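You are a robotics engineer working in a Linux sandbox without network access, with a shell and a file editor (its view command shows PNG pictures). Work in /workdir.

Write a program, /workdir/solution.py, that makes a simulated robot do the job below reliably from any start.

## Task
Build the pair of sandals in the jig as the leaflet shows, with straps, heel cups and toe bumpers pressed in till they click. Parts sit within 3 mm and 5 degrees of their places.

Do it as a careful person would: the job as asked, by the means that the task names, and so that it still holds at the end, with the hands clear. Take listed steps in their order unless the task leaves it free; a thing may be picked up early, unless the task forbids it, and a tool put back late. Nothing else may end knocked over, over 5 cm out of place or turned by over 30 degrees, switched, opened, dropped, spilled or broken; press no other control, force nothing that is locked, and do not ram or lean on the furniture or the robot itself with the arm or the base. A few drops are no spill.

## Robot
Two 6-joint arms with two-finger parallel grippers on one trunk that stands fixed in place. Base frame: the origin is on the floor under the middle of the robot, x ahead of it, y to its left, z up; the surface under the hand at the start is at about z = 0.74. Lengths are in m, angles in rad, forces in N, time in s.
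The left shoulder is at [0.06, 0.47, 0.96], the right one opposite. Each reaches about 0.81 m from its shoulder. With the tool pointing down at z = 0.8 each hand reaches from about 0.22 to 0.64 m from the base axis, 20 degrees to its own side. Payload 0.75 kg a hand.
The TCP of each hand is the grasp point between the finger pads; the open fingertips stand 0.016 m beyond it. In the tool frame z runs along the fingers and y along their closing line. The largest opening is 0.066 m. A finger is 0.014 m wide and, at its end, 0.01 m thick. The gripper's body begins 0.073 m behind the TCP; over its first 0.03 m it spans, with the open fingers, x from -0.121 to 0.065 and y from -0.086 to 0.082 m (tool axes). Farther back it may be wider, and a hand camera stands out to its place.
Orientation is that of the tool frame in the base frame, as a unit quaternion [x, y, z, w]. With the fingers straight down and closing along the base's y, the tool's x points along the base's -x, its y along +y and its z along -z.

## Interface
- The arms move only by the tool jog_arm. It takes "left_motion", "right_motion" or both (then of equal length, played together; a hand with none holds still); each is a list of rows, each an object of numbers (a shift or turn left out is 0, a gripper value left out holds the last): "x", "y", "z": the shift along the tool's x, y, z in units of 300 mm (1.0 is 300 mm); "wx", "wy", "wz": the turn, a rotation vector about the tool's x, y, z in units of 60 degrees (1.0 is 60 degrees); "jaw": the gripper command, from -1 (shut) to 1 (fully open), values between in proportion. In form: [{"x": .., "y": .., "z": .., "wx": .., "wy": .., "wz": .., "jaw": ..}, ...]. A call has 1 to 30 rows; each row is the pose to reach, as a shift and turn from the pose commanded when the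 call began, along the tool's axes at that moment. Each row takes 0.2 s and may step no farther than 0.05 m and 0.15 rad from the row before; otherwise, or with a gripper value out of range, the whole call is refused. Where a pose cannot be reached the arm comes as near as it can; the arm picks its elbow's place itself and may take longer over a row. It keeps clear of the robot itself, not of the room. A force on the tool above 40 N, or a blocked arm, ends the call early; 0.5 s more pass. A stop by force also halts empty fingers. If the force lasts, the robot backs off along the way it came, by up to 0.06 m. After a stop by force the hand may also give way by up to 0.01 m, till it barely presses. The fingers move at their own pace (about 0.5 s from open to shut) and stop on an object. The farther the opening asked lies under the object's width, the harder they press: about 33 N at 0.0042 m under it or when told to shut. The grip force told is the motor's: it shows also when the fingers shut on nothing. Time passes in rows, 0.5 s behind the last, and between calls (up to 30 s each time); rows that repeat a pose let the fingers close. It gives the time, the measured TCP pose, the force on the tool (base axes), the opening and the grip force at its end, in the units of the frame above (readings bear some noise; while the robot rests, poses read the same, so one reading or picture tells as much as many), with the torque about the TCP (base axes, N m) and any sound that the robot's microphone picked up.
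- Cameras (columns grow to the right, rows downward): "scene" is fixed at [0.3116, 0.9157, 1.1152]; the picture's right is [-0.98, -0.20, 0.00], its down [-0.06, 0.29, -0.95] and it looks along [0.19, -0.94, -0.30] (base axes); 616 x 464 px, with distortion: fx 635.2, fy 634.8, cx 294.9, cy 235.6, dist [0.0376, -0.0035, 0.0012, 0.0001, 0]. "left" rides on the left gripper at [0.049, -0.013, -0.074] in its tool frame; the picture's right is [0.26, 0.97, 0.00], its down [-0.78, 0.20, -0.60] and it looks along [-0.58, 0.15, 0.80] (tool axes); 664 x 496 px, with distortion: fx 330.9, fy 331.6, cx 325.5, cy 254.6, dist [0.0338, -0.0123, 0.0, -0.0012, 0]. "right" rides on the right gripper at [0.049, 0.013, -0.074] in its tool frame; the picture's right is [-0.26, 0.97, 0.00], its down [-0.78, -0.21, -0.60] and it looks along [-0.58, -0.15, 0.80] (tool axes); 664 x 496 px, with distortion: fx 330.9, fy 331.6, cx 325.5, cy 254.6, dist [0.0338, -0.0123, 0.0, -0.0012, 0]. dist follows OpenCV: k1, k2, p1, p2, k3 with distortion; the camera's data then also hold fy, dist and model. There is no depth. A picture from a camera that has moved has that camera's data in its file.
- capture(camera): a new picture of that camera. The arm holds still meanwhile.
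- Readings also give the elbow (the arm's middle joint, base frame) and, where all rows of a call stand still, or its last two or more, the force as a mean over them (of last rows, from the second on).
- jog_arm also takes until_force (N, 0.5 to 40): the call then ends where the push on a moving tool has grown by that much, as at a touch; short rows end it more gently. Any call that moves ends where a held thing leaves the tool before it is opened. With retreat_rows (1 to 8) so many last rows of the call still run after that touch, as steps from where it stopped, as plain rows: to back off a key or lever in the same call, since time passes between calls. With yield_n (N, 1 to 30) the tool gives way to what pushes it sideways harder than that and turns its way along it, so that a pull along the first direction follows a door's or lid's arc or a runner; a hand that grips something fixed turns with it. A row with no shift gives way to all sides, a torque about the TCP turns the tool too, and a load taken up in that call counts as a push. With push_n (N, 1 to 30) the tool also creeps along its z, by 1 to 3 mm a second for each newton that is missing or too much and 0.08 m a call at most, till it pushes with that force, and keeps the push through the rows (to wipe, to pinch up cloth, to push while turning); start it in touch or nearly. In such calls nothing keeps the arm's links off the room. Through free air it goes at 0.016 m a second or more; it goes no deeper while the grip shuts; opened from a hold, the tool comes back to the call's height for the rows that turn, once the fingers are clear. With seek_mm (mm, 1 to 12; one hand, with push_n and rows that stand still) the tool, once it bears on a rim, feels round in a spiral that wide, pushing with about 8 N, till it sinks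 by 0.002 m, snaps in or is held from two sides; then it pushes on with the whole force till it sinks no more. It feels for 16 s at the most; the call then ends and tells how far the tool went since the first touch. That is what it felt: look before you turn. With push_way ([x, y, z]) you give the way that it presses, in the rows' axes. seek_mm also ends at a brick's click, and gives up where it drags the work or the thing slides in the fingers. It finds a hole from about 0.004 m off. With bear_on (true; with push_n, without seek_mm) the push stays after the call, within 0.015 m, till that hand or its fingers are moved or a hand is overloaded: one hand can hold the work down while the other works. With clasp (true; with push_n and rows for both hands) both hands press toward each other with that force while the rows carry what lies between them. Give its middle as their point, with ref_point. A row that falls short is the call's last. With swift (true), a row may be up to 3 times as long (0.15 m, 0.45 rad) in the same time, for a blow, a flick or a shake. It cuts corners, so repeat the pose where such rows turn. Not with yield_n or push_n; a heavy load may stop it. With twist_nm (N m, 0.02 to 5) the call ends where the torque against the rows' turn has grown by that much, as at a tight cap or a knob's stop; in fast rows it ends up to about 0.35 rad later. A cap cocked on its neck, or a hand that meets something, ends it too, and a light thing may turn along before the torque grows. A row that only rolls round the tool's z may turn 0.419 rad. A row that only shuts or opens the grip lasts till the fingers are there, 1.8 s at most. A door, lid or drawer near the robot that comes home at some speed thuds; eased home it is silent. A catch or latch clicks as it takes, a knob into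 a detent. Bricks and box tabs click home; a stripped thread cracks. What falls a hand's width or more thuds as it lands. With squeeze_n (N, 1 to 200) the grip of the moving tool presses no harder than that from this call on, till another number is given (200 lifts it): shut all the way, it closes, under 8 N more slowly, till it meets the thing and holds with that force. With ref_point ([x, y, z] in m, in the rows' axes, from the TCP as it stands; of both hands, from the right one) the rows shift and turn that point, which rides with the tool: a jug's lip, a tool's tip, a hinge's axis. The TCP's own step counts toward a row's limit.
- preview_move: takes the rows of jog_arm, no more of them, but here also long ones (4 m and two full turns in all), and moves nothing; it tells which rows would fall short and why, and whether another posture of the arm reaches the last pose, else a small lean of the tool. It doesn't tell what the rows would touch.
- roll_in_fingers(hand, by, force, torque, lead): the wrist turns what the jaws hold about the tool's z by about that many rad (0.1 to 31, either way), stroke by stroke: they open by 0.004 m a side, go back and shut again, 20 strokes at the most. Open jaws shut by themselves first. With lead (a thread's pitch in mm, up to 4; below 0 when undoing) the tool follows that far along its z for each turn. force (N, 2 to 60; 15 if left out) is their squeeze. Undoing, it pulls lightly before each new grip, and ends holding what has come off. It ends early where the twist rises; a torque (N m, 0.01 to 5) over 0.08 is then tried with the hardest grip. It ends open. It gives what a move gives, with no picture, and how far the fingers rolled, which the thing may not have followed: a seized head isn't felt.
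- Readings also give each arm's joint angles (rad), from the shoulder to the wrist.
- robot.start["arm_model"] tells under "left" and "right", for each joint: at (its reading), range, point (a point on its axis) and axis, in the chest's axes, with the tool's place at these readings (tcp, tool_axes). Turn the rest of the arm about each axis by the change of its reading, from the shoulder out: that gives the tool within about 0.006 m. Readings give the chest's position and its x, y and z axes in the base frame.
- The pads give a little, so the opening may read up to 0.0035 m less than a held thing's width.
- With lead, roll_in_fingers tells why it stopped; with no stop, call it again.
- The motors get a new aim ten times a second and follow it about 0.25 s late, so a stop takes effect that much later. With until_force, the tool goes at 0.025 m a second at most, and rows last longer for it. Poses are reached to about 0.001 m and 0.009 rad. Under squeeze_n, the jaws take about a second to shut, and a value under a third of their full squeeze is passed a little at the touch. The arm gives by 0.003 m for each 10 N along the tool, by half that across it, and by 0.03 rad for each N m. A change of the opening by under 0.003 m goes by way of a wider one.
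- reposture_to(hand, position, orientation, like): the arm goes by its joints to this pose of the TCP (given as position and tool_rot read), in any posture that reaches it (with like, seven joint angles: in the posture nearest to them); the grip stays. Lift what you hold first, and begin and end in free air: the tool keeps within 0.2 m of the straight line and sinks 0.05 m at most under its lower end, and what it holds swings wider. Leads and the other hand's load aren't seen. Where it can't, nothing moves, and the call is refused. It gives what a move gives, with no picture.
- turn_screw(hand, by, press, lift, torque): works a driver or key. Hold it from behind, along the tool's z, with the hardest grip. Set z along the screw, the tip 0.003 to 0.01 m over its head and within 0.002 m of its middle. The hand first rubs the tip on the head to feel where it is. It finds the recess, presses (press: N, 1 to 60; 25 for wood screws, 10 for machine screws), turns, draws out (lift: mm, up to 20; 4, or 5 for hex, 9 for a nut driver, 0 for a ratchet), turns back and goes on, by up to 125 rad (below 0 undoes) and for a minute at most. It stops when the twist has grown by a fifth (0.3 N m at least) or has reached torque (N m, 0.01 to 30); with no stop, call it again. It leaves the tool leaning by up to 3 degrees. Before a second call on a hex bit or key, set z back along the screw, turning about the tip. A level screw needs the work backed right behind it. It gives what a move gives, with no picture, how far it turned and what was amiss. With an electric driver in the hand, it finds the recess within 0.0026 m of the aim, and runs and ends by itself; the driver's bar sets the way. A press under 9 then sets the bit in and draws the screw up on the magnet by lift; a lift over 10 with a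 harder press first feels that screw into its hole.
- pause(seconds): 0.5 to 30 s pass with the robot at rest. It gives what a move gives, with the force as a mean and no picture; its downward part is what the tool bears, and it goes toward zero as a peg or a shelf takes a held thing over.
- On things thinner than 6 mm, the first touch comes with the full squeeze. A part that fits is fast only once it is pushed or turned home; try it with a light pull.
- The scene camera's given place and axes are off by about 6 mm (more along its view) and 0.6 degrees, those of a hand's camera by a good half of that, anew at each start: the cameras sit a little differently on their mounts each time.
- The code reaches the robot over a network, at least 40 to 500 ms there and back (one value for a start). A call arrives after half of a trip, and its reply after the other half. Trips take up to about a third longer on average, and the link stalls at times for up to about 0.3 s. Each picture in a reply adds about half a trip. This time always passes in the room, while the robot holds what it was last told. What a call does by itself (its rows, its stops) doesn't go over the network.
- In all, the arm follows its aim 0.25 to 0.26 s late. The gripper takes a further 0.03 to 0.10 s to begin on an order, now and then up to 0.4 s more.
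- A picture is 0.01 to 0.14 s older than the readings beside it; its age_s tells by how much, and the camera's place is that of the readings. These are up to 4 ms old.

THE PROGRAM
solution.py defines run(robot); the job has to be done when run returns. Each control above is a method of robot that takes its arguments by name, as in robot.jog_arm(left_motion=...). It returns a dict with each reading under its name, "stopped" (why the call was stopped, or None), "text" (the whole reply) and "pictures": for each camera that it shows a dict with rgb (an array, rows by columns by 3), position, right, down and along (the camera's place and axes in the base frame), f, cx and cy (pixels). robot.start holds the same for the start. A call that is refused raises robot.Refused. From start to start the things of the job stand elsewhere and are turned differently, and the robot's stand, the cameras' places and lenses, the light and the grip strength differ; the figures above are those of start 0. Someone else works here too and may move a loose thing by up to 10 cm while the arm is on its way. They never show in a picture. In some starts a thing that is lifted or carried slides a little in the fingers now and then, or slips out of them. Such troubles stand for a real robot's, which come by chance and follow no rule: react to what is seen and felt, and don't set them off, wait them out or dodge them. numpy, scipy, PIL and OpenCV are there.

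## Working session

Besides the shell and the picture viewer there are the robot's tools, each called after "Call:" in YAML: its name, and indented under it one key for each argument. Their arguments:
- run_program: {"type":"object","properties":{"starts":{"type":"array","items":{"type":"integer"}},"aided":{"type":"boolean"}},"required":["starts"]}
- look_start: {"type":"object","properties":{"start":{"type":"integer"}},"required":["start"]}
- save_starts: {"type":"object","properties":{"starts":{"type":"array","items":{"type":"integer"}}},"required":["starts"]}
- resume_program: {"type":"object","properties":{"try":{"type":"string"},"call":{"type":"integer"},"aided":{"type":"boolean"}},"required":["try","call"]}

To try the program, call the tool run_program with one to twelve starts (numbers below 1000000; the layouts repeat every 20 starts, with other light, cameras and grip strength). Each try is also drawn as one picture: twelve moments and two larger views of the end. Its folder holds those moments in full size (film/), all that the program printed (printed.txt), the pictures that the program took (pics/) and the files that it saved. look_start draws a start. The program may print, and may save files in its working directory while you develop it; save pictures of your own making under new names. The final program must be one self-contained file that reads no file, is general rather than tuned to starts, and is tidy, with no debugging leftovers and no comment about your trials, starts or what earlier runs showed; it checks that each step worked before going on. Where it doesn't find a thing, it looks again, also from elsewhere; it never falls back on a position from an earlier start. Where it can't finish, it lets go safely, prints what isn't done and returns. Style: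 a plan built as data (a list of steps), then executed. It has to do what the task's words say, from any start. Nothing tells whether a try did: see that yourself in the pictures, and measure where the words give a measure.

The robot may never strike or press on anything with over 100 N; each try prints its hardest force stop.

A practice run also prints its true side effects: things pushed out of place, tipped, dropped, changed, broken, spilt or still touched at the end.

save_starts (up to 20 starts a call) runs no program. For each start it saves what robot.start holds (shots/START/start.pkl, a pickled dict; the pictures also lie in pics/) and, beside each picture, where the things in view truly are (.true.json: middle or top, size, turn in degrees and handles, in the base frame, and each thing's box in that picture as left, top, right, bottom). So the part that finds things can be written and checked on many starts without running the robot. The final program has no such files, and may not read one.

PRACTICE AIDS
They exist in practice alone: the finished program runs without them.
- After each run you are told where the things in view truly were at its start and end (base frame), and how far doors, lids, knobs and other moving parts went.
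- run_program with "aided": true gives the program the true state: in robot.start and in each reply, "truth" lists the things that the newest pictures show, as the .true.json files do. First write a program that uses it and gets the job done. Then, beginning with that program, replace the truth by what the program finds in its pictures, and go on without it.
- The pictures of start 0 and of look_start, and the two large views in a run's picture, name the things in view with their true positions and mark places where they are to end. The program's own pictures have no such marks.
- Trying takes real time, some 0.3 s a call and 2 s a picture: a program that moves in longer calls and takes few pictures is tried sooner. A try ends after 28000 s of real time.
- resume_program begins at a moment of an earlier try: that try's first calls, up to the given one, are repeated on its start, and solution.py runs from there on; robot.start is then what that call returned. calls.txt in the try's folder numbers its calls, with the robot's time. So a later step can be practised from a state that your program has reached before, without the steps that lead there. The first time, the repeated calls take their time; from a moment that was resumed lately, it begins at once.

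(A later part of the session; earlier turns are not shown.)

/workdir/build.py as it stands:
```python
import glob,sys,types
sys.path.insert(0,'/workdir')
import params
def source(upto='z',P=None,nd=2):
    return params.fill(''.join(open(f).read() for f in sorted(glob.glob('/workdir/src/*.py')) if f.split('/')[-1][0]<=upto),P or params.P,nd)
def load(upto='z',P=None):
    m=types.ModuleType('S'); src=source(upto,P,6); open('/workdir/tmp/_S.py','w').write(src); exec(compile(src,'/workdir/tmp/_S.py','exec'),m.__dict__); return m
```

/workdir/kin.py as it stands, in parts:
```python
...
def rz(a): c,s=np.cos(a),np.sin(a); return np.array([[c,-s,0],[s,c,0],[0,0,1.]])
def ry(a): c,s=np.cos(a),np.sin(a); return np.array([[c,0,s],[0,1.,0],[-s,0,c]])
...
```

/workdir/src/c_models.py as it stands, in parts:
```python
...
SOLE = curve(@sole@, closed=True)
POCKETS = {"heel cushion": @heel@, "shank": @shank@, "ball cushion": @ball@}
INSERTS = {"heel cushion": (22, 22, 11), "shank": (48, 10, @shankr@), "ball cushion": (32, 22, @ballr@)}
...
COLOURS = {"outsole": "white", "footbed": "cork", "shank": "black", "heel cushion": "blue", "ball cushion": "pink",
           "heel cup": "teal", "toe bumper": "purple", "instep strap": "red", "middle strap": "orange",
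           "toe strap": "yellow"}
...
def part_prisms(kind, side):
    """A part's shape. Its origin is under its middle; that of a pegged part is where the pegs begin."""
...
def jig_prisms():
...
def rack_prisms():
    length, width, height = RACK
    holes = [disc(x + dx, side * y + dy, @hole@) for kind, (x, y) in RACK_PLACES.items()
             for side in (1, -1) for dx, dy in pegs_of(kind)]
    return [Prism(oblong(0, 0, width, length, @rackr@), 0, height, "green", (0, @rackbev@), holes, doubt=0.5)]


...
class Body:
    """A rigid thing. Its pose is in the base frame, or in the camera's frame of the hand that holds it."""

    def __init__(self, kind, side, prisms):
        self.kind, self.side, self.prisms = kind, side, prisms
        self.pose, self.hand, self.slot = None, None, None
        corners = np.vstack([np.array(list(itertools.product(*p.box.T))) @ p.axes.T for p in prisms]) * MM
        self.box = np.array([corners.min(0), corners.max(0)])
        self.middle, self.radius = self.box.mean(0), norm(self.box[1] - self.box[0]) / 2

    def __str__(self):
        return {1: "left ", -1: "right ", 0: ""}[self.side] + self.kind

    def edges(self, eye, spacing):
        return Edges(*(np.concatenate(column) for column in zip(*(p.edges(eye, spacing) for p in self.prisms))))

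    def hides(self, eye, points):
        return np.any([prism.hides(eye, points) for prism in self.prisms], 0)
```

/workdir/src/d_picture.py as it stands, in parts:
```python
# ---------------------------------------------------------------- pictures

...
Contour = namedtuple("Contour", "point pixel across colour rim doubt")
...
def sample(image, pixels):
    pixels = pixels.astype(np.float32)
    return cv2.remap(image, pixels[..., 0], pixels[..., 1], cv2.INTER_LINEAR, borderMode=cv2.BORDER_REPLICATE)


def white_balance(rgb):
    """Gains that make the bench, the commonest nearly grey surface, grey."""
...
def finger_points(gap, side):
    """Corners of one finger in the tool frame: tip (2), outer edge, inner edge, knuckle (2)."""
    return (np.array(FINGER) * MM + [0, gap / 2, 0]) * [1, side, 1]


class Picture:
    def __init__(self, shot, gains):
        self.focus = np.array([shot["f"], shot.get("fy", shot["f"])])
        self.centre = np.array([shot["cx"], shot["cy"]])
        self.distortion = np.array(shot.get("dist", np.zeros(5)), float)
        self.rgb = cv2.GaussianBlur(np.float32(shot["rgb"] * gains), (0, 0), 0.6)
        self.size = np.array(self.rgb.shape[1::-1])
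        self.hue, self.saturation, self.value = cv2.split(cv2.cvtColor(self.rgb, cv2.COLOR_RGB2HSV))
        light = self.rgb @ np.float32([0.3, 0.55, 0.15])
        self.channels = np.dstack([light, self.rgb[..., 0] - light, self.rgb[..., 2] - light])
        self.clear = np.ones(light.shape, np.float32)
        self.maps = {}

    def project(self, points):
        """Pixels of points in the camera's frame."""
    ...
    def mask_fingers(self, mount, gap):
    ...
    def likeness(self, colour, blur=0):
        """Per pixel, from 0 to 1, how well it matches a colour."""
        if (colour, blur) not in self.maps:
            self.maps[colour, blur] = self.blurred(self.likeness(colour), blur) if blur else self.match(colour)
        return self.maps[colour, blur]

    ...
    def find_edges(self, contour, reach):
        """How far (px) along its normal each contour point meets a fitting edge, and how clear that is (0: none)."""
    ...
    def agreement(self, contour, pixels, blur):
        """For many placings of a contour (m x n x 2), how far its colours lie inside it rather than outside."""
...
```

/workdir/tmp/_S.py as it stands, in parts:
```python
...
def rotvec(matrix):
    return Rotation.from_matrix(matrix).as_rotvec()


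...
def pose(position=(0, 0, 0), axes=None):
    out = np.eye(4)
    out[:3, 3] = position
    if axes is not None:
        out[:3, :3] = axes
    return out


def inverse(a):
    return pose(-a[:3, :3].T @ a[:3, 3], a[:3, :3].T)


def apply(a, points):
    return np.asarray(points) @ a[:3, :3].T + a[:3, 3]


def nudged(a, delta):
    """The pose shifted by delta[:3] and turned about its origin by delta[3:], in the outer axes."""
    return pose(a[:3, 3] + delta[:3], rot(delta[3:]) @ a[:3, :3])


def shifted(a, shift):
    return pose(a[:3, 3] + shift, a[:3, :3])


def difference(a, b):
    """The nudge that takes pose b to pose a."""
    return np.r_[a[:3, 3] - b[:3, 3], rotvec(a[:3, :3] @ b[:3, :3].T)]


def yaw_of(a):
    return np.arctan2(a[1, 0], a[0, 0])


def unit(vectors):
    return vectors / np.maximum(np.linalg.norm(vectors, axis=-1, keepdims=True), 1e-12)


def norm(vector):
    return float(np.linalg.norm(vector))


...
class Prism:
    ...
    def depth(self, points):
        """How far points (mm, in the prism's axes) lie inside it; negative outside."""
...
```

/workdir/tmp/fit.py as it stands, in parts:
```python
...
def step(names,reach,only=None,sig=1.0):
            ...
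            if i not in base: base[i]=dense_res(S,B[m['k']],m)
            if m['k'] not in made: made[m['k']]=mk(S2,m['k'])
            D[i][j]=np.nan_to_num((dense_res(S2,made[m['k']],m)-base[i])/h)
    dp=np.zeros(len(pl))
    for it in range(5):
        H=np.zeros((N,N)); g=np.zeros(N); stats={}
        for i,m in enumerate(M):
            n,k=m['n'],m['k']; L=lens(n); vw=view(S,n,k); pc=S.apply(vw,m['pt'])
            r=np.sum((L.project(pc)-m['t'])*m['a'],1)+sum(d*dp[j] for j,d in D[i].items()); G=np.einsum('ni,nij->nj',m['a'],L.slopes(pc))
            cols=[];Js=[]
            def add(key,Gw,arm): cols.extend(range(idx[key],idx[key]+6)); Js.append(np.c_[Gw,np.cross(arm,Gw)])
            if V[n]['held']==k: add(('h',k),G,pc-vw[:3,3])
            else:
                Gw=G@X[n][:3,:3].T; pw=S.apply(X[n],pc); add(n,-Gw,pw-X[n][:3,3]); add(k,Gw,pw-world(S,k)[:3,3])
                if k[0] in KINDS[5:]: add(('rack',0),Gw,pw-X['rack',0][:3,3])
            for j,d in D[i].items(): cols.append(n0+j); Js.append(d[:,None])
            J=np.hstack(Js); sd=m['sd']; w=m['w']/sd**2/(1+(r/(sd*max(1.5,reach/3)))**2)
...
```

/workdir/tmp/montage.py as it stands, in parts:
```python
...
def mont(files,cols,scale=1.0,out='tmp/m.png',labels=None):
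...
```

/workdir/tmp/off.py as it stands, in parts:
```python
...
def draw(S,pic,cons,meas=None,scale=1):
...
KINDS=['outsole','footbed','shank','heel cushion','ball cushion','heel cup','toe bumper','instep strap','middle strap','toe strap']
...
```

```bash
cd /workdir; cat > src/e_arm.py <<'E'
# ---------------------------------------------------------------- the arms

DOWN = np.diag([-1.0, 1, -1])
JOINT_AXES = np.eye(3)[[2, 1, 1, 2, 1, 2]]
LINKS = np.array([[0, 0, 0], [0.06, 0, 0.3], [0, 0, 0.3], [0, 0, 0], [0, 0, 0.1997], [0, 0, 0]])
REACH = 0.603
OPEN = 0.066
MOUNTS = {"left": pose([0.049, -0.0125, -0.074], rot(np.array([-31.19, -24.01, 72.36]) * DEG)),
          "right": pose([0.049, 0.0125, -0.074], rot(np.array([-25.68, -33.41, 100.85]) * DEG))}
STIFFNESS = np.array([70.0, 250, 230, 100, 100, 14])
FRICTION = np.array([0.008, 0.014, -0.007, 0.004, 0.004, 0.008])
TRIM_DOUBT = np.r_[[0.035] * 3, [0.05] * 3, [0.02] * 4, [0.005] * 3, [0.001] * 3, [0.005] * 3, [0.0006] * 3, [0.002] * 3]
WANDER = slice(19, 25)


def attitude(yaw, tilt):
    """Tool axes with the fingers leaning forward by tilt, then turned about the vertical."""
    return rz(yaw) @ ry(-tilt) @ DOWN


class Hand:
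    """One arm: its readings, its kinematics, and the trim that takes readings to true poses."""

    def __init__(self, robot, name):
        self.robot, self.name = robot, name
        self.side = 1 if name == "left" else -1
        self.signs = np.where(JOINT_AXES[:, 2] > 0, -self.side, 1)
        self.shoulder = np.array([0.06, 0.47 * self.side, 0.96])
        self.mount, self.trim, self.slot = MOUNTS[name], np.zeros(len(TRIM_DOUBT)), None
        self.gains, self.looked_from, self.load = None, None, None
        self.read(robot.start)
        self.command, self.opening = self.forward(self.angles)[0], OPEN
        self.sag, self.sag_doubt = np.zeros(6), 0.004

    def read(self, reply):
        self.angles = np.delete(reply[self.name + "_joint angles"], 2)
        self.gap = reply[self.name + "_finger_gap"]
        self.force = np.array(reply.get(self.name + "_mean force", reply[self.name + "_contact_force"]))

    def forward(self, angles):
        """The tool's pose and its Jacobian."""
        place, axes, points, ways = self.shoulder, np.eye(3), [], []
        for axis, link, angle in zip(JOINT_AXES * self.signs[:, None], LINKS, angles):
            points.append(place)
            ways.append(axes @ axis)
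            axes = axes @ rot(axis * angle)
            place = place + axes @ link
        return pose(place, axes), np.hstack([np.cross(ways, place - np.array(points)), ways]).T

    def wrist(self, tool):
        return tool[:3, 3] - tool[:3, 2] * LINKS[4, 2] - self.shoulder

    def within_reach(self, tool):
        wrist = self.wrist(tool)
        return shifted(tool, unit(wrist) * min(0, REACH - norm(wrist)))

    def solve(self, tool):
        wrist = self.wrist(self.within_reach(tool))
        upper, lower, crank = norm(LINKS[1]), LINKS[2, 2], np.arctan2(LINKS[1, 0], LINKS[1, 2])
        bend = np.arccos(np.clip((wrist @ wrist - upper ** 2 - lower ** 2) / (2 * upper * lower), -1, 1))
        waist = np.arctan2(wrist[1], wrist[0])
        lean = np.arctan2(norm(wrist[:2]), wrist[2]) - np.arctan2(lower * np.sin(bend), upper + lower * np.cos(bend))
        rest = (rz(waist) @ ry(lean + bend)).T @ tool[:3, :3]
        return self.signs * [waist, lean - crank, bend + crank, np.arctan2(rest[1, 2], rest[0, 2]),
                             np.arccos(np.clip(rest[2, 2], -1, 1)), np.arctan2(rest[2, 1], -rest[2, 0])]

    def true_pose(self, angles):
        """Where the tool truly is at these readings, and how that changes with the trim."""
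        weight = -self.forward(angles)[1][2, 1:5]
        tool, jacobian = self.forward(angles + self.trim[:6] + np.r_[0, weight * self.trim[6:10], 0])
        slopes = np.hstack([jacobian, jacobian[:, 1:5] * weight, np.eye(6)[:, :3], np.kron(np.eye(2), tool[:3, :3]), np.eye(6)])
        return nudged(tool, slopes[:, 10:] @ self.trim[10:]), slopes

    @property
    def tool(self):
        return self.true_pose(self.angles)[0]

    @property
    def camera(self):
        return self.tool @ self.mount

    def reading_for(self, target):
        """The pose that the arm reads when the tool is truly at the target."""
        reading = target
        for _ in range(4):
            angles = self.solve(reading)
            reading = nudged(self.forward(angles)[0], difference(target, self.true_pose(angles)[0]))
        return reading

    def command_for(self, target, push=0.0):
        """The command that takes the tool to the target, there to bear down with push (N)."""
        reading = self.reading_for(target)
        jacobian = self.forward(self.solve(reading))[1]
        return nudged(reading, jacobian @ (-push * jacobian[2] / STIFFNESS) - self.sag)

    def send(self, commands, **options):
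        """Plays commanded poses as rows. Tells whether all of them ran."""
        for first in range(0, len(commands), 30):
            rows, chunk = [], [self.within_reach(c) for c in commands[first:first + 30]]
            for command in chunk:
                step = inverse(self.command) @ command
                values = np.r_[step[:3, 3] / 0.3, rotvec(step[:3, :3]) / (60 * DEG), 2 * self.opening / OPEN - 1]
                rows.append(dict(zip(("x", "y", "z", "wx", "wy", "wz", "jaw"), map(float, values))))
            self.reply = self.robot.jog_arm(**{self.name + "_motion": rows}, **options)
            self.read(self.reply)
            self.sag_doubt = np.hypot(self.sag_doubt, 0.015 * norm(difference(chunk[-1], self.command)[:3]))
            self.command = chunk[-1]
            if self.reply["stopped"] or "out of reach" in self.reply["text"]:
                self.command, self.sag_doubt = self.forward(self.angles)[0], 0.01
                self.sag = np.zeros(6)
                return False
        return True

    def line(self, command, step=0.035, least=1):
        delta = difference(command, self.command)
        count = max(least, int(np.ceil(max(norm(delta[:3]) / step, norm(delta[3:]) / 0.12))))
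        return [nudged(self.command, delta * k / count) for k in range(1, count + 1)]

    def shaken(self, commands, strengths):
        """Commands with a quick to and fro of the joints laid over them, which frees them from their friction."""
        shake = self.forward(self.solve(commands[-1]))[1] @ FRICTION
        return [nudged(c, shake * s * (-1) ** k) for k, (c, s) in enumerate(zip(commands, strengths))]

    def learn_sag(self, doubt):
        gain = self.sag_doubt ** 2 / (self.sag_doubt ** 2 + doubt ** 2)
        self.sag += gain * (difference(self.forward(self.angles)[0], self.command) - self.sag)
        self.sag_doubt = np.hypot(self.sag_doubt * np.sqrt(1 - gain), 0.0004)

    def move(self, target, step=0.035):
        """Goes straight to a true pose, to within a few millimetres."""
        done = self.send(self.line(self.command_for(target), step))
        if done:
            self.learn_sag(0.006)
        return done

    def settle(self, target, step=0.02):
        """Goes straight to a true pose and shakes off the friction there."""
        way = self.line(self.command_for(target), step)
        fading = np.linspace(1.8, 0, 9)
        done = self.send(way[:-1] + self.shaken(way[-1:] * len(fading), fading))
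        if done:
            self.learn_sag(0.0008)
        return done

    def set_fingers(self, opening):
        self.opening = min(opening, OPEN)
        self.send([self.command] * 3)


E
cat > src/f_world.py <<'E'
# ---------------------------------------------------------------- what is known of the bench

Fit = namedtuple("Fit", "view information pull quality count")
BENCH = (0.24, 0.66, -0.62, 0.52)


def spread(shift, turn):
    """A covariance from standard deviations in mm and degrees."""
    return np.diag(np.r_[np.array(shift) * MM, np.array(turn) * DEG] ** 2)


def lever(arm):
    """Takes a nudge about one point to the same nudge about a point that lies at arm from it."""
    out = np.eye(6)
    out[:3, 3:] = -np.cross(np.eye(3), arm)
    return out


def turned(axes):
    return np.kron(np.eye(2), axes)


FIT_ERROR = spread([0.12, 0.12, 0.25], [0.12, 0.12, 0.08])
FOUND = spread([8, 8, 0.05], [0.02, 0.02, 8])
LOOSE = spread([1, 1, 0], [0, 0, 1])
HELD = spread([0.15, 0.05, 0.15], [0.15, 0.4, 0.15])
SLID = spread([3.5, 0.4, 3.5], [1.5, 8, 1.5])
SEATED = spread([0.3, 0.3, 0.1], [0.1, 0.1, 0.4])
GOOD = 0.45


def coarse_search(picture, contour, view, covariance, random):
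    """The likeliest placing of a contour among those that the covariance allows, by the colours alone."""
    contour = Contour(*(column[::len(contour.pixel) // 110 + 1] for column in contour))
    arms = contour.point @ view[:3, :3].T
    weight = np.linalg.inv(covariance)
    mean, scatter = np.zeros(6), covariance * 1.7
    for _ in range(7):
        deltas = np.vstack([mean, random.multivariate_normal(mean, scatter, 240, method="eigh")])
        turns = Rotation.from_rotvec(deltas[:, 3:]).as_matrix()
        pixels = picture.project(arms @ turns.transpose(0, 2, 1) + (view[:3, 3] + deltas[:, :3])[:, None])
        width = np.sqrt(np.mean(np.sum((pixels - pixels[0]) * contour.across, 2) ** 2))
        blur = next(b for b in (2, 4, 8, 14) if width < 3 * b or b == 14)
        scores = picture.agreement(contour, pixels, blur) / len(arms) - 0.002 * np.sum(deltas @ weight * deltas, 1)
        best = deltas[np.argsort(-scores)[:20]]
        mean, scatter = best[:10].mean(0), np.cov(best.T) * 1.2 + scatter * 0.1
        if width < 2.5:
            break
    return nudged(view, mean)


def edge_slopes(picture, contour, view):
    """How far each contour point moves along its normal (px) for a nudge of the view."""
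    arms = contour.point @ view[:3, :3].T
    along = np.einsum("ni,nij->nj", contour.across, picture.slopes(arms + view[:3, 3]))
    return np.c_[along, np.cross(arms, along)]


def fit_edges(picture, outline, expected, covariance, view):
    """Draws a view onto the picture's edges. outline(view) gives the contour."""
    weight = np.linalg.inv(covariance)
    for reach in (7, 4, 3):
        contour = outline(view)
        if len(contour.pixel) < 10:
            return None
        offsets, clarity = picture.find_edges(contour, reach)
        slopes, start, step = edge_slopes(picture, contour, view), difference(view, expected), np.zeros(6)
        for scale in (reach / 2, reach / 3, reach / 4):
            misses = offsets - slopes @ step
            weights = clarity / (contour.doubt ** 2 + 0.3) / (1 + (misses / np.hypot(scale, contour.doubt / 2)) ** 2) ** 2
            information = slopes.T @ (slopes * weights[:, None]) / 3
            pull = slopes.T @ (weights * offsets) / 3 + information @ start
            step = np.linalg.solve(information + weight, pull) - start
        view = nudged(expected, start + step)
    hits = np.minimum(2 * clarity, 1) * np.exp(-0.5 * (offsets - slopes @ step) ** 2 / (0.6 + contour.doubt ** 2))
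    return Fit(view, information, pull, float(hits.mean()), float(hits.sum()))


def calibrate_mount(hand, pictures):
    """Places the hand's camera by the edges of the open fingers."""
    covariance = spread([3, 3, 4], [0.25] * 3)
    views = []
    for picture in pictures:
        def outline(view):
            points, ways = [], []
            for side in (1, -1):
                front, back, outer, inner = finger_points(hand.gap, side)[:4]
                for a, b, shares in ((outer, front, (0.5, 0.97, 14)), (front, back, (0.25, 0.75, 5)), (back, inner, (0.04, 0.6, 14))):
                    points.append(a + np.linspace(*shares)[:, None] * (b - a))
                    ways.append(np.tile((a - b) * side * 0.01, (shares[2], 1)))
            points = np.vstack(points)
            pixels = picture.project(apply(view, points))
            across = unit(picture.project(apply(view, points + np.vstack(ways))) - pixels)[:, ::-1] * [1, -1]
            count = len(points)
            return Contour(points, pixels, across, np.full(count, "black", object), np.zeros(count, bool), np.full(count, 0.3))

        expected = inverse(MOUNTS[hand.name])
        picture.unmask()
        start = coarse_search(picture, outline(expected), expected, covariance, np.random.default_rng(0))
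        fit = fit_edges(picture, outline, expected, covariance, start)
        views.append((fit.quality, difference(fit.view, expected)))
    best = max(quality for quality, _ in views)
    if best > 0.6:
        hand.mount = inverse(nudged(expected, np.mean([delta for quality, delta in views if quality > 0.9 * best], 0)))
    return best > 0.6


class World:
    """A Kalman filter over the arms' trims and the poses of all things, fed by the hands' pictures."""

    def __init__(self, robot):
        self.robot = robot
        self.hands = {1: Hand(robot, "left"), -1: Hand(robot, "right")}
        self.jig, self.rack = Body("jig", 0, jig_prisms()), Body("rack", 0, rack_prisms())
        self.parts = {(kind, side): Body(kind, side, part_prisms(kind, side)) for kind in COLOURS for side in (1, -1)}
        self.bodies = [self.jig, self.rack, *self.parts.values()]
        size = 0
        for thing in (*self.hands.values(), *self.bodies):
            length = len(TRIM_DOUBT) if isinstance(thing, Hand) else 6
            thing.slot, size = slice(size, size + length), size + length
        self.covariance = np.zeros((size, size))
        for hand in self.hands.values():
            self.covariance[hand.slot, hand.slot] = np.diag(TRIM_DOUBT ** 2)
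        self.random = np.random.default_rng(0)

    def place(self, thing):
        """The pose of a body or of a hand's tool in the base frame."""
        if thing is None:
            return np.eye(4)
        return thing.tool if isinstance(thing, Hand) else self.place(thing.parent) @ thing.pose

    def put(self, body, parent, relative, covariance):
        body.parent, body.pose = parent, relative
        self.covariance[body.slot], self.covariance[:, body.slot] = 0, 0
        self.loosen(body, covariance)

    def hand_over(self, body, parent, covariance):
        self.put(body, parent, inverse(self.place(parent)) @ self.place(body), covariance)

    def loosen(self, body, covariance):
        self.covariance[body.slot, body.slot] += covariance

    def known(self):
        return [body for body in self.bodies if body.pose is not None]

    def slopes(self, hand, body):
        """How the body's pose in the camera's frame changes with the state."""
        out = np.zeros((6, len(self.covariance)))
        origin, thing = self.place(body)[:3, 3], body
        while isinstance(thing, Body):
            out[:, thing.slot] = lever(origin - self.place(thing)[:3, 3]) @ turned(self.place(thing.parent)[:3, :3])
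            thing = thing.parent
        for arm, sign in ((thing, 1), (hand, -1)):
            if arm is not None:
                tool, slopes = arm.true_pose(arm.angles)
                out[:, arm.slot] += sign * lever(origin - tool[:3, 3]) @ slopes
        return turned(hand.camera[:3, :3].T) @ out

    def update(self, slopes, information, pull):
        shared = self.covariance @ slopes.T
        gain = shared @ np.linalg.inv(np.eye(len(pull)) + information @ slopes @ shared)
        change = gain @ pull
        self.covariance -= gain @ information @ shared.T
        self.covariance = (self.covariance + self.covariance.T) / 2
        for hand in self.hands.values():
            hand.trim += change[hand.slot]
        for body in self.known():
            body.pose = nudged(body.pose, change[body.slot])

    def fit(self, picture, hand, body, extra):
        """Fits a body, allowing for an extra covariance of its pose. None where too little of it is in view."""
        back = inverse(hand.camera)
        views = {other: back @ self.place(other) for other in self.known()}
        expected, slopes = views[body], self.slopes(hand, body)

        def outline(view):
            moved = view @ inverse(expected)
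            along = [body] + [other for other in views if body.parent is None or other.parent is body]
            return picture.contour(body, list(views), {**views, **{other: moved @ views[other] for other in along}})

        contour = outline(expected)
        if len(contour.pixel) < 14:
            return None
        usual = slopes @ self.covariance @ slopes.T + FIT_ERROR
        wide = usual + slopes[:, body.slot] @ extra @ slopes[:, body.slot].T
        moves = edge_slopes(picture, contour, expected)
        starts = []
        if np.percentile(np.sum(moves @ usual * moves, 1), 90) < 5 ** 2:
            starts.append(expected)
        if np.percentile(np.sum(moves @ wide * moves, 1), 90) > 2.5 ** 2:
            starts.append(coarse_search(picture, contour, expected, wide, self.random))
        fits = [fit for fit in (fit_edges(picture, outline, expected, wide, start) for start in starts) if fit]
        return max(fits, key=lambda fit: fit.quality, default=None)

    def accept(self, hand, body, fit, extra):
        """Feeds a fit to the filter; the extra covariance is spent if the body has evidently moved."""
        damping = np.linalg.inv(np.eye(6) + fit.information @ FIT_ERROR)
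        information, pull, slopes = damping @ fit.information, damping @ fit.pull, self.slopes(hand, body)

        def evidence(covariance):
            spreading = np.eye(6) + information @ covariance
            return pull @ covariance @ np.linalg.solve(spreading, pull) - np.linalg.slogdet(spreading)[1]

        usual = slopes @ self.covariance @ slopes.T
        if evidence(usual + slopes[:, body.slot] @ extra @ slopes[:, body.slot].T) > evidence(usual) + 8:
            self.loosen(body, extra)
        self.update(slopes, information, pull)

    def track(self, picture, hand, body, extra=np.zeros((6, 6))):
        fit = self.fit(picture, hand, body, extra)
        body.quality = fit.quality if fit else None
        if fit and fit.quality > GOOD and fit.count > 12:
            self.accept(hand, body, fit, extra)
            picture.seen.add(body)
        return body in picture.seen

    def snap(self, hand):
        shot = self.robot.capture(camera=hand.name)["pictures"][hand.name]
        if hand.gains is None:
            hand.gains = white_balance(shot["rgb"])
        picture = Picture(shot, hand.gains)
        picture.mask_fingers(hand.mount, hand.gap)
        moved = 1 if hand.looked_from is None else norm(difference(hand.tool, hand.looked_from) * [1, 1, 1, 0.2, 0.2, 0.2])
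        kept, hand.looked_from = 0.75 * np.exp(-moved / 0.1), hand.tool
        rows = np.arange(len(self.covariance))[hand.slot][WANDER]
        hand.trim[WANDER] *= kept
        self.covariance[rows] *= kept
        self.covariance[:, rows] *= kept
        self.covariance[rows, rows] += (1 - kept ** 2) * TRIM_DOUBT[WANDER] ** 2
        return picture

    def look(self, hand, subject=None, extra=FOUND, distance=0.2):
        """Takes a picture and fits the things near the tool; the subject may be off by an extra covariance."""
        picture = self.snap(hand)
        tip = hand.tool[:3, 3]
        for body in self.known():
            place = self.place(body)
            near = norm(np.clip(apply(inverse(place), tip), *body.box) - apply(inverse(place), tip)) < distance
            if body.parent is None and body.side:
                self.loosen(body, LOOSE)
            if near and body is not subject and not isinstance(body.parent, Hand):
                self.track(picture, hand, body)
        if subject is not None and subject.pose is not None:
            self.track(picture, hand, subject, extra)
        if hand.load is not None:
            self.loosen(hand.load, HELD)
            self.track(picture, hand, hand.load, SLID)
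        return picture

    def candidates(self, picture, hand, body, area, turns):
        """Poses on the bench at which the body's top view matches the colours best."""
        cell, prism = 2 * MM * (2 if body is self.jig else 1), body.prisms[0]
        xs, ys = np.meshgrid(np.arange(*area[:2], cell), np.arange(*area[2:], cell))
        points = apply(inverse(hand.camera), np.dstack([xs, ys, np.full(xs.shape, TABLE + 0.8 * prism.high * MM)]))
        pixels = picture.project(points)
        seen = sample(picture.clear, pixels) * (points[..., 2] > 0.03)
        like = np.float32(sample(picture.likeness(prism.colour), pixels) * seen)
        offsets = np.arange(-int(body.radius / cell) - 5, int(body.radius / cell) + 6) * cell
        spots = np.dstack([*np.meshgrid(offsets, offsets), np.full((len(offsets),) * 2, prism.high * MM / 2)])
        found = []
        for turn in turns:
            inside = np.float32(prism.depth(spots @ rz(turn) / MM) > 0)
            ring = cv2.dilate(inside, np.ones((9, 9))) - inside
            scores = cv2.filter2D(like, -1, inside / inside.sum() - 0.8 * ring / ring.sum(), borderType=cv2.BORDER_CONSTANT)
            for _ in range(2):
                at = np.unravel_index(np.argmax(scores), scores.shape)
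                found.append((scores[at], xs[at], ys[at], turn))
                scores[np.hypot(xs - xs[at], ys - ys[at]) < 0.03] = 0
        chosen = []
        for score, x, y, turn in sorted(found, reverse=True):
            new = all(np.hypot(x - c[0, 3], y - c[1, 3]) > 0.015 or np.cos(turn - yaw_of(c)) < 0 for c in chosen)
            if new and score > max(0.1, 0.6 * max(found)[0]):
                chosen.append(pose([x, y, TABLE], rz(turn)))
        return chosen[:4]

    def search(self, picture, hand, body, area):
        """Seeks a thing anywhere in an area (x from, x to, y from, y to) of the picture."""
        half, step = {"jig": (30, 10), "heel cushion": (0, 1), "shank": (90, 15), "ball cushion": (90, 20)}.get(body.kind, (180, 8))
        twin = self.parts.get((body.kind, -body.side))
        trials = []
        for guess in self.candidates(picture, hand, body, area, np.arange(-half, half + 1, step) * DEG):
            if twin is None or twin.pose is None or norm(self.place(twin)[:3, 3] - guess[:3, 3]) > 0.025:
                self.put(body, None, guess, FOUND * (25 if body is self.jig else 1))
                fit = self.fit(picture, hand, body, np.zeros((6, 6)))
                if fit and fit.quality > GOOD + 0.1 and fit.count > (100 if body.radius > 0.05 else 20):
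                    trials.append((fit.quality, fit, guess))
        if not trials:
            body.pose = None
            return False
        _, fit, guess = max(trials, key=lambda trial: trial[0])
        self.put(body, None, guess, FOUND * (25 if body is self.jig else 1))
        self.accept(hand, body, fit, np.zeros((6, 6)))
        body.quality = fit.quality
        picture.seen.add(body)
        return True


E
python - <<'E'
s=open('src/d_picture.py').read()
s=s.replace("""        self.clear = np.ones(light.shape, np.float32)
        self.maps = {}
""","""        self.seen = set()
        self.unmask()

    def unmask(self):
        self.clear, self.maps = np.ones(self.hue.shape, np.float32), {}
""")
open('src/d_picture.py','w').write(s)
s=open('src/c_models.py').read()
s=s.replace('''Its pose is in the base frame, or in the camera's frame of the hand that holds it."""''','''Its pose is given in its parent: the base frame (None), another body or a hand's tool."""''')
s=s.replace("self.pose, self.hand, self.slot = None, None, None","self.parent, self.pose, self.slot, self.quality = None, None, None, None")
open('src/c_models.py','w').write(s)
E
cat > tmp/t3.py <<'E'
from off import *
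import json,glob
S=build.load('f')
class Fake:
    def __init__(s,st): s.start=st
    def capture(s,camera): return s.start
ims=[]
for n in [int(a) for a in sys.argv[1:]]:
    st=pickle.load(open(f'/workdir/shots/{n}/start.pkl','rb')); t=time.time()
    w=S.World(Fake(st)); truth={}
    for side,hand in w.hands.items():
        t0=time.time(); pic=w.snap(hand); ok=S.calibrate_mount(hand,[pic]); pic.mask_fingers(hand.mount,hand.gap); t1=time.time()
        if w.jig.pose is None: a=w.search(pic,hand,w.jig,S.BENCH)
        else: a=w.track(pic,hand,w.jig)
        t2=time.time()
        area=S.BENCH[:2]+((-0.05,S.BENCH[3]) if side>0 else (S.BENCH[2],-0.05))
        res=[w.search(pic,hand,w.parts[k,side],area) and round(w.parts[k,side].quality,2) for k in KINDS[:5]]
        print(n,hand.name,ok,(S.difference(hand.mount,S.MOUNTS[hand.name])[:3]*1e3).round(1),'jig',a,w.jig.quality and round(w.jig.quality,2),w.jig.pose is not None and w.jig.pose[:2,3],res,'t %.2f %.2f %.2f'%(t1-t0,t2-t1,time.time()-t2))
        views={b:S.inverse(hand.camera)@w.place(b) for b in w.known()}
        ims.append(draw(S,pic,[pic.contour(b,list(views),views) for b in views]))
mont(ims[:12],4,0.75,'/workdir/tmp/m1.png')
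E
export OMP_NUM_THREADS=1 MALLOC_TRIM_THRESHOLD_=2000000000 MALLOC_MMAP_THRESHOLD_=2000000000; cd tmp; python t3.py 0 1 2 3 4 5
```

```text
0 left True [ 4.7  2.3 -5. ] jig True 0.84 [ 0.4601 -0.0485] [0.93, 0.94, 0.7, False, False] t 0.38 0.61 2.62
0 right True [-0.  -1.2 -0.5] jig True 0.84 [ 0.4584 -0.0459] [0.93, False, 0.93, 0.78, 0.95] t 0.21 0.19 2.49
1 left True [-1.3 -1.9 -4. ] jig True 0.85 [ 0.4588 -0.0502] [0.96, 0.9, False, 0.94, 0.98] t 0.20 0.57 2.70
1 right True [ 1.5 -3.4  2.4] jig True 0.83 [ 0.4556 -0.0509] [0.95, 0.86, False, 0.87, 0.82] t 0.12 0.21 3.07
2 left True [-2.2 -2.1 -3.8] jig True 0.83 [ 0.4567 -0.0583] [0.96, 0.95, 0.91, 0.9, False] t 0.16 0.60 2.84
2 right True [-0.4  2.2  2. ] jig True 0.85 [ 0.4544 -0.0579] [0.96, 0.9, 0.64, 0.88, False] t 0.10 0.19 3.20
3 left True [-3.7 -0.8  5.1] jig True 0.8 [ 0.4698 -0.0465] [0.91, 0.93, 0.59, 0.81, False] t 0.10 0.57 3.06
3 right True [ 0.8  2.5 -1.9] jig True 0.87 [ 0.4599 -0.0487] [0.97, 0.94, 0.61, 0.94, 0.98] t 0.09 0.24 3.36
4 left True [ 2.9 -1.4 -5.7] jig True 0.76 [ 0.434  -0.0573] [0.95, 0.93, 0.96, False, False] t 0.20 0.61 3.06
4 right True [-1.  -3.6  3. ] jig True 0.84 [ 0.4546 -0.0563] [0.95, 0.93, False, 0.83, False] t 0.13 0.24 3.34
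5 left True [-2.9  2.1 -2.1] jig True 0.9 [ 0.4592 -0.0557] [0.93, 0.91, False, False, False] t 0.09 0.54 2.90
5 right True [1.9 0.3 1.7] jig True 0.91 [ 0.4621 -0.0561] [0.94, 0.93, False, 0.9, 0.91] t 0.13 0.20 3.51
```

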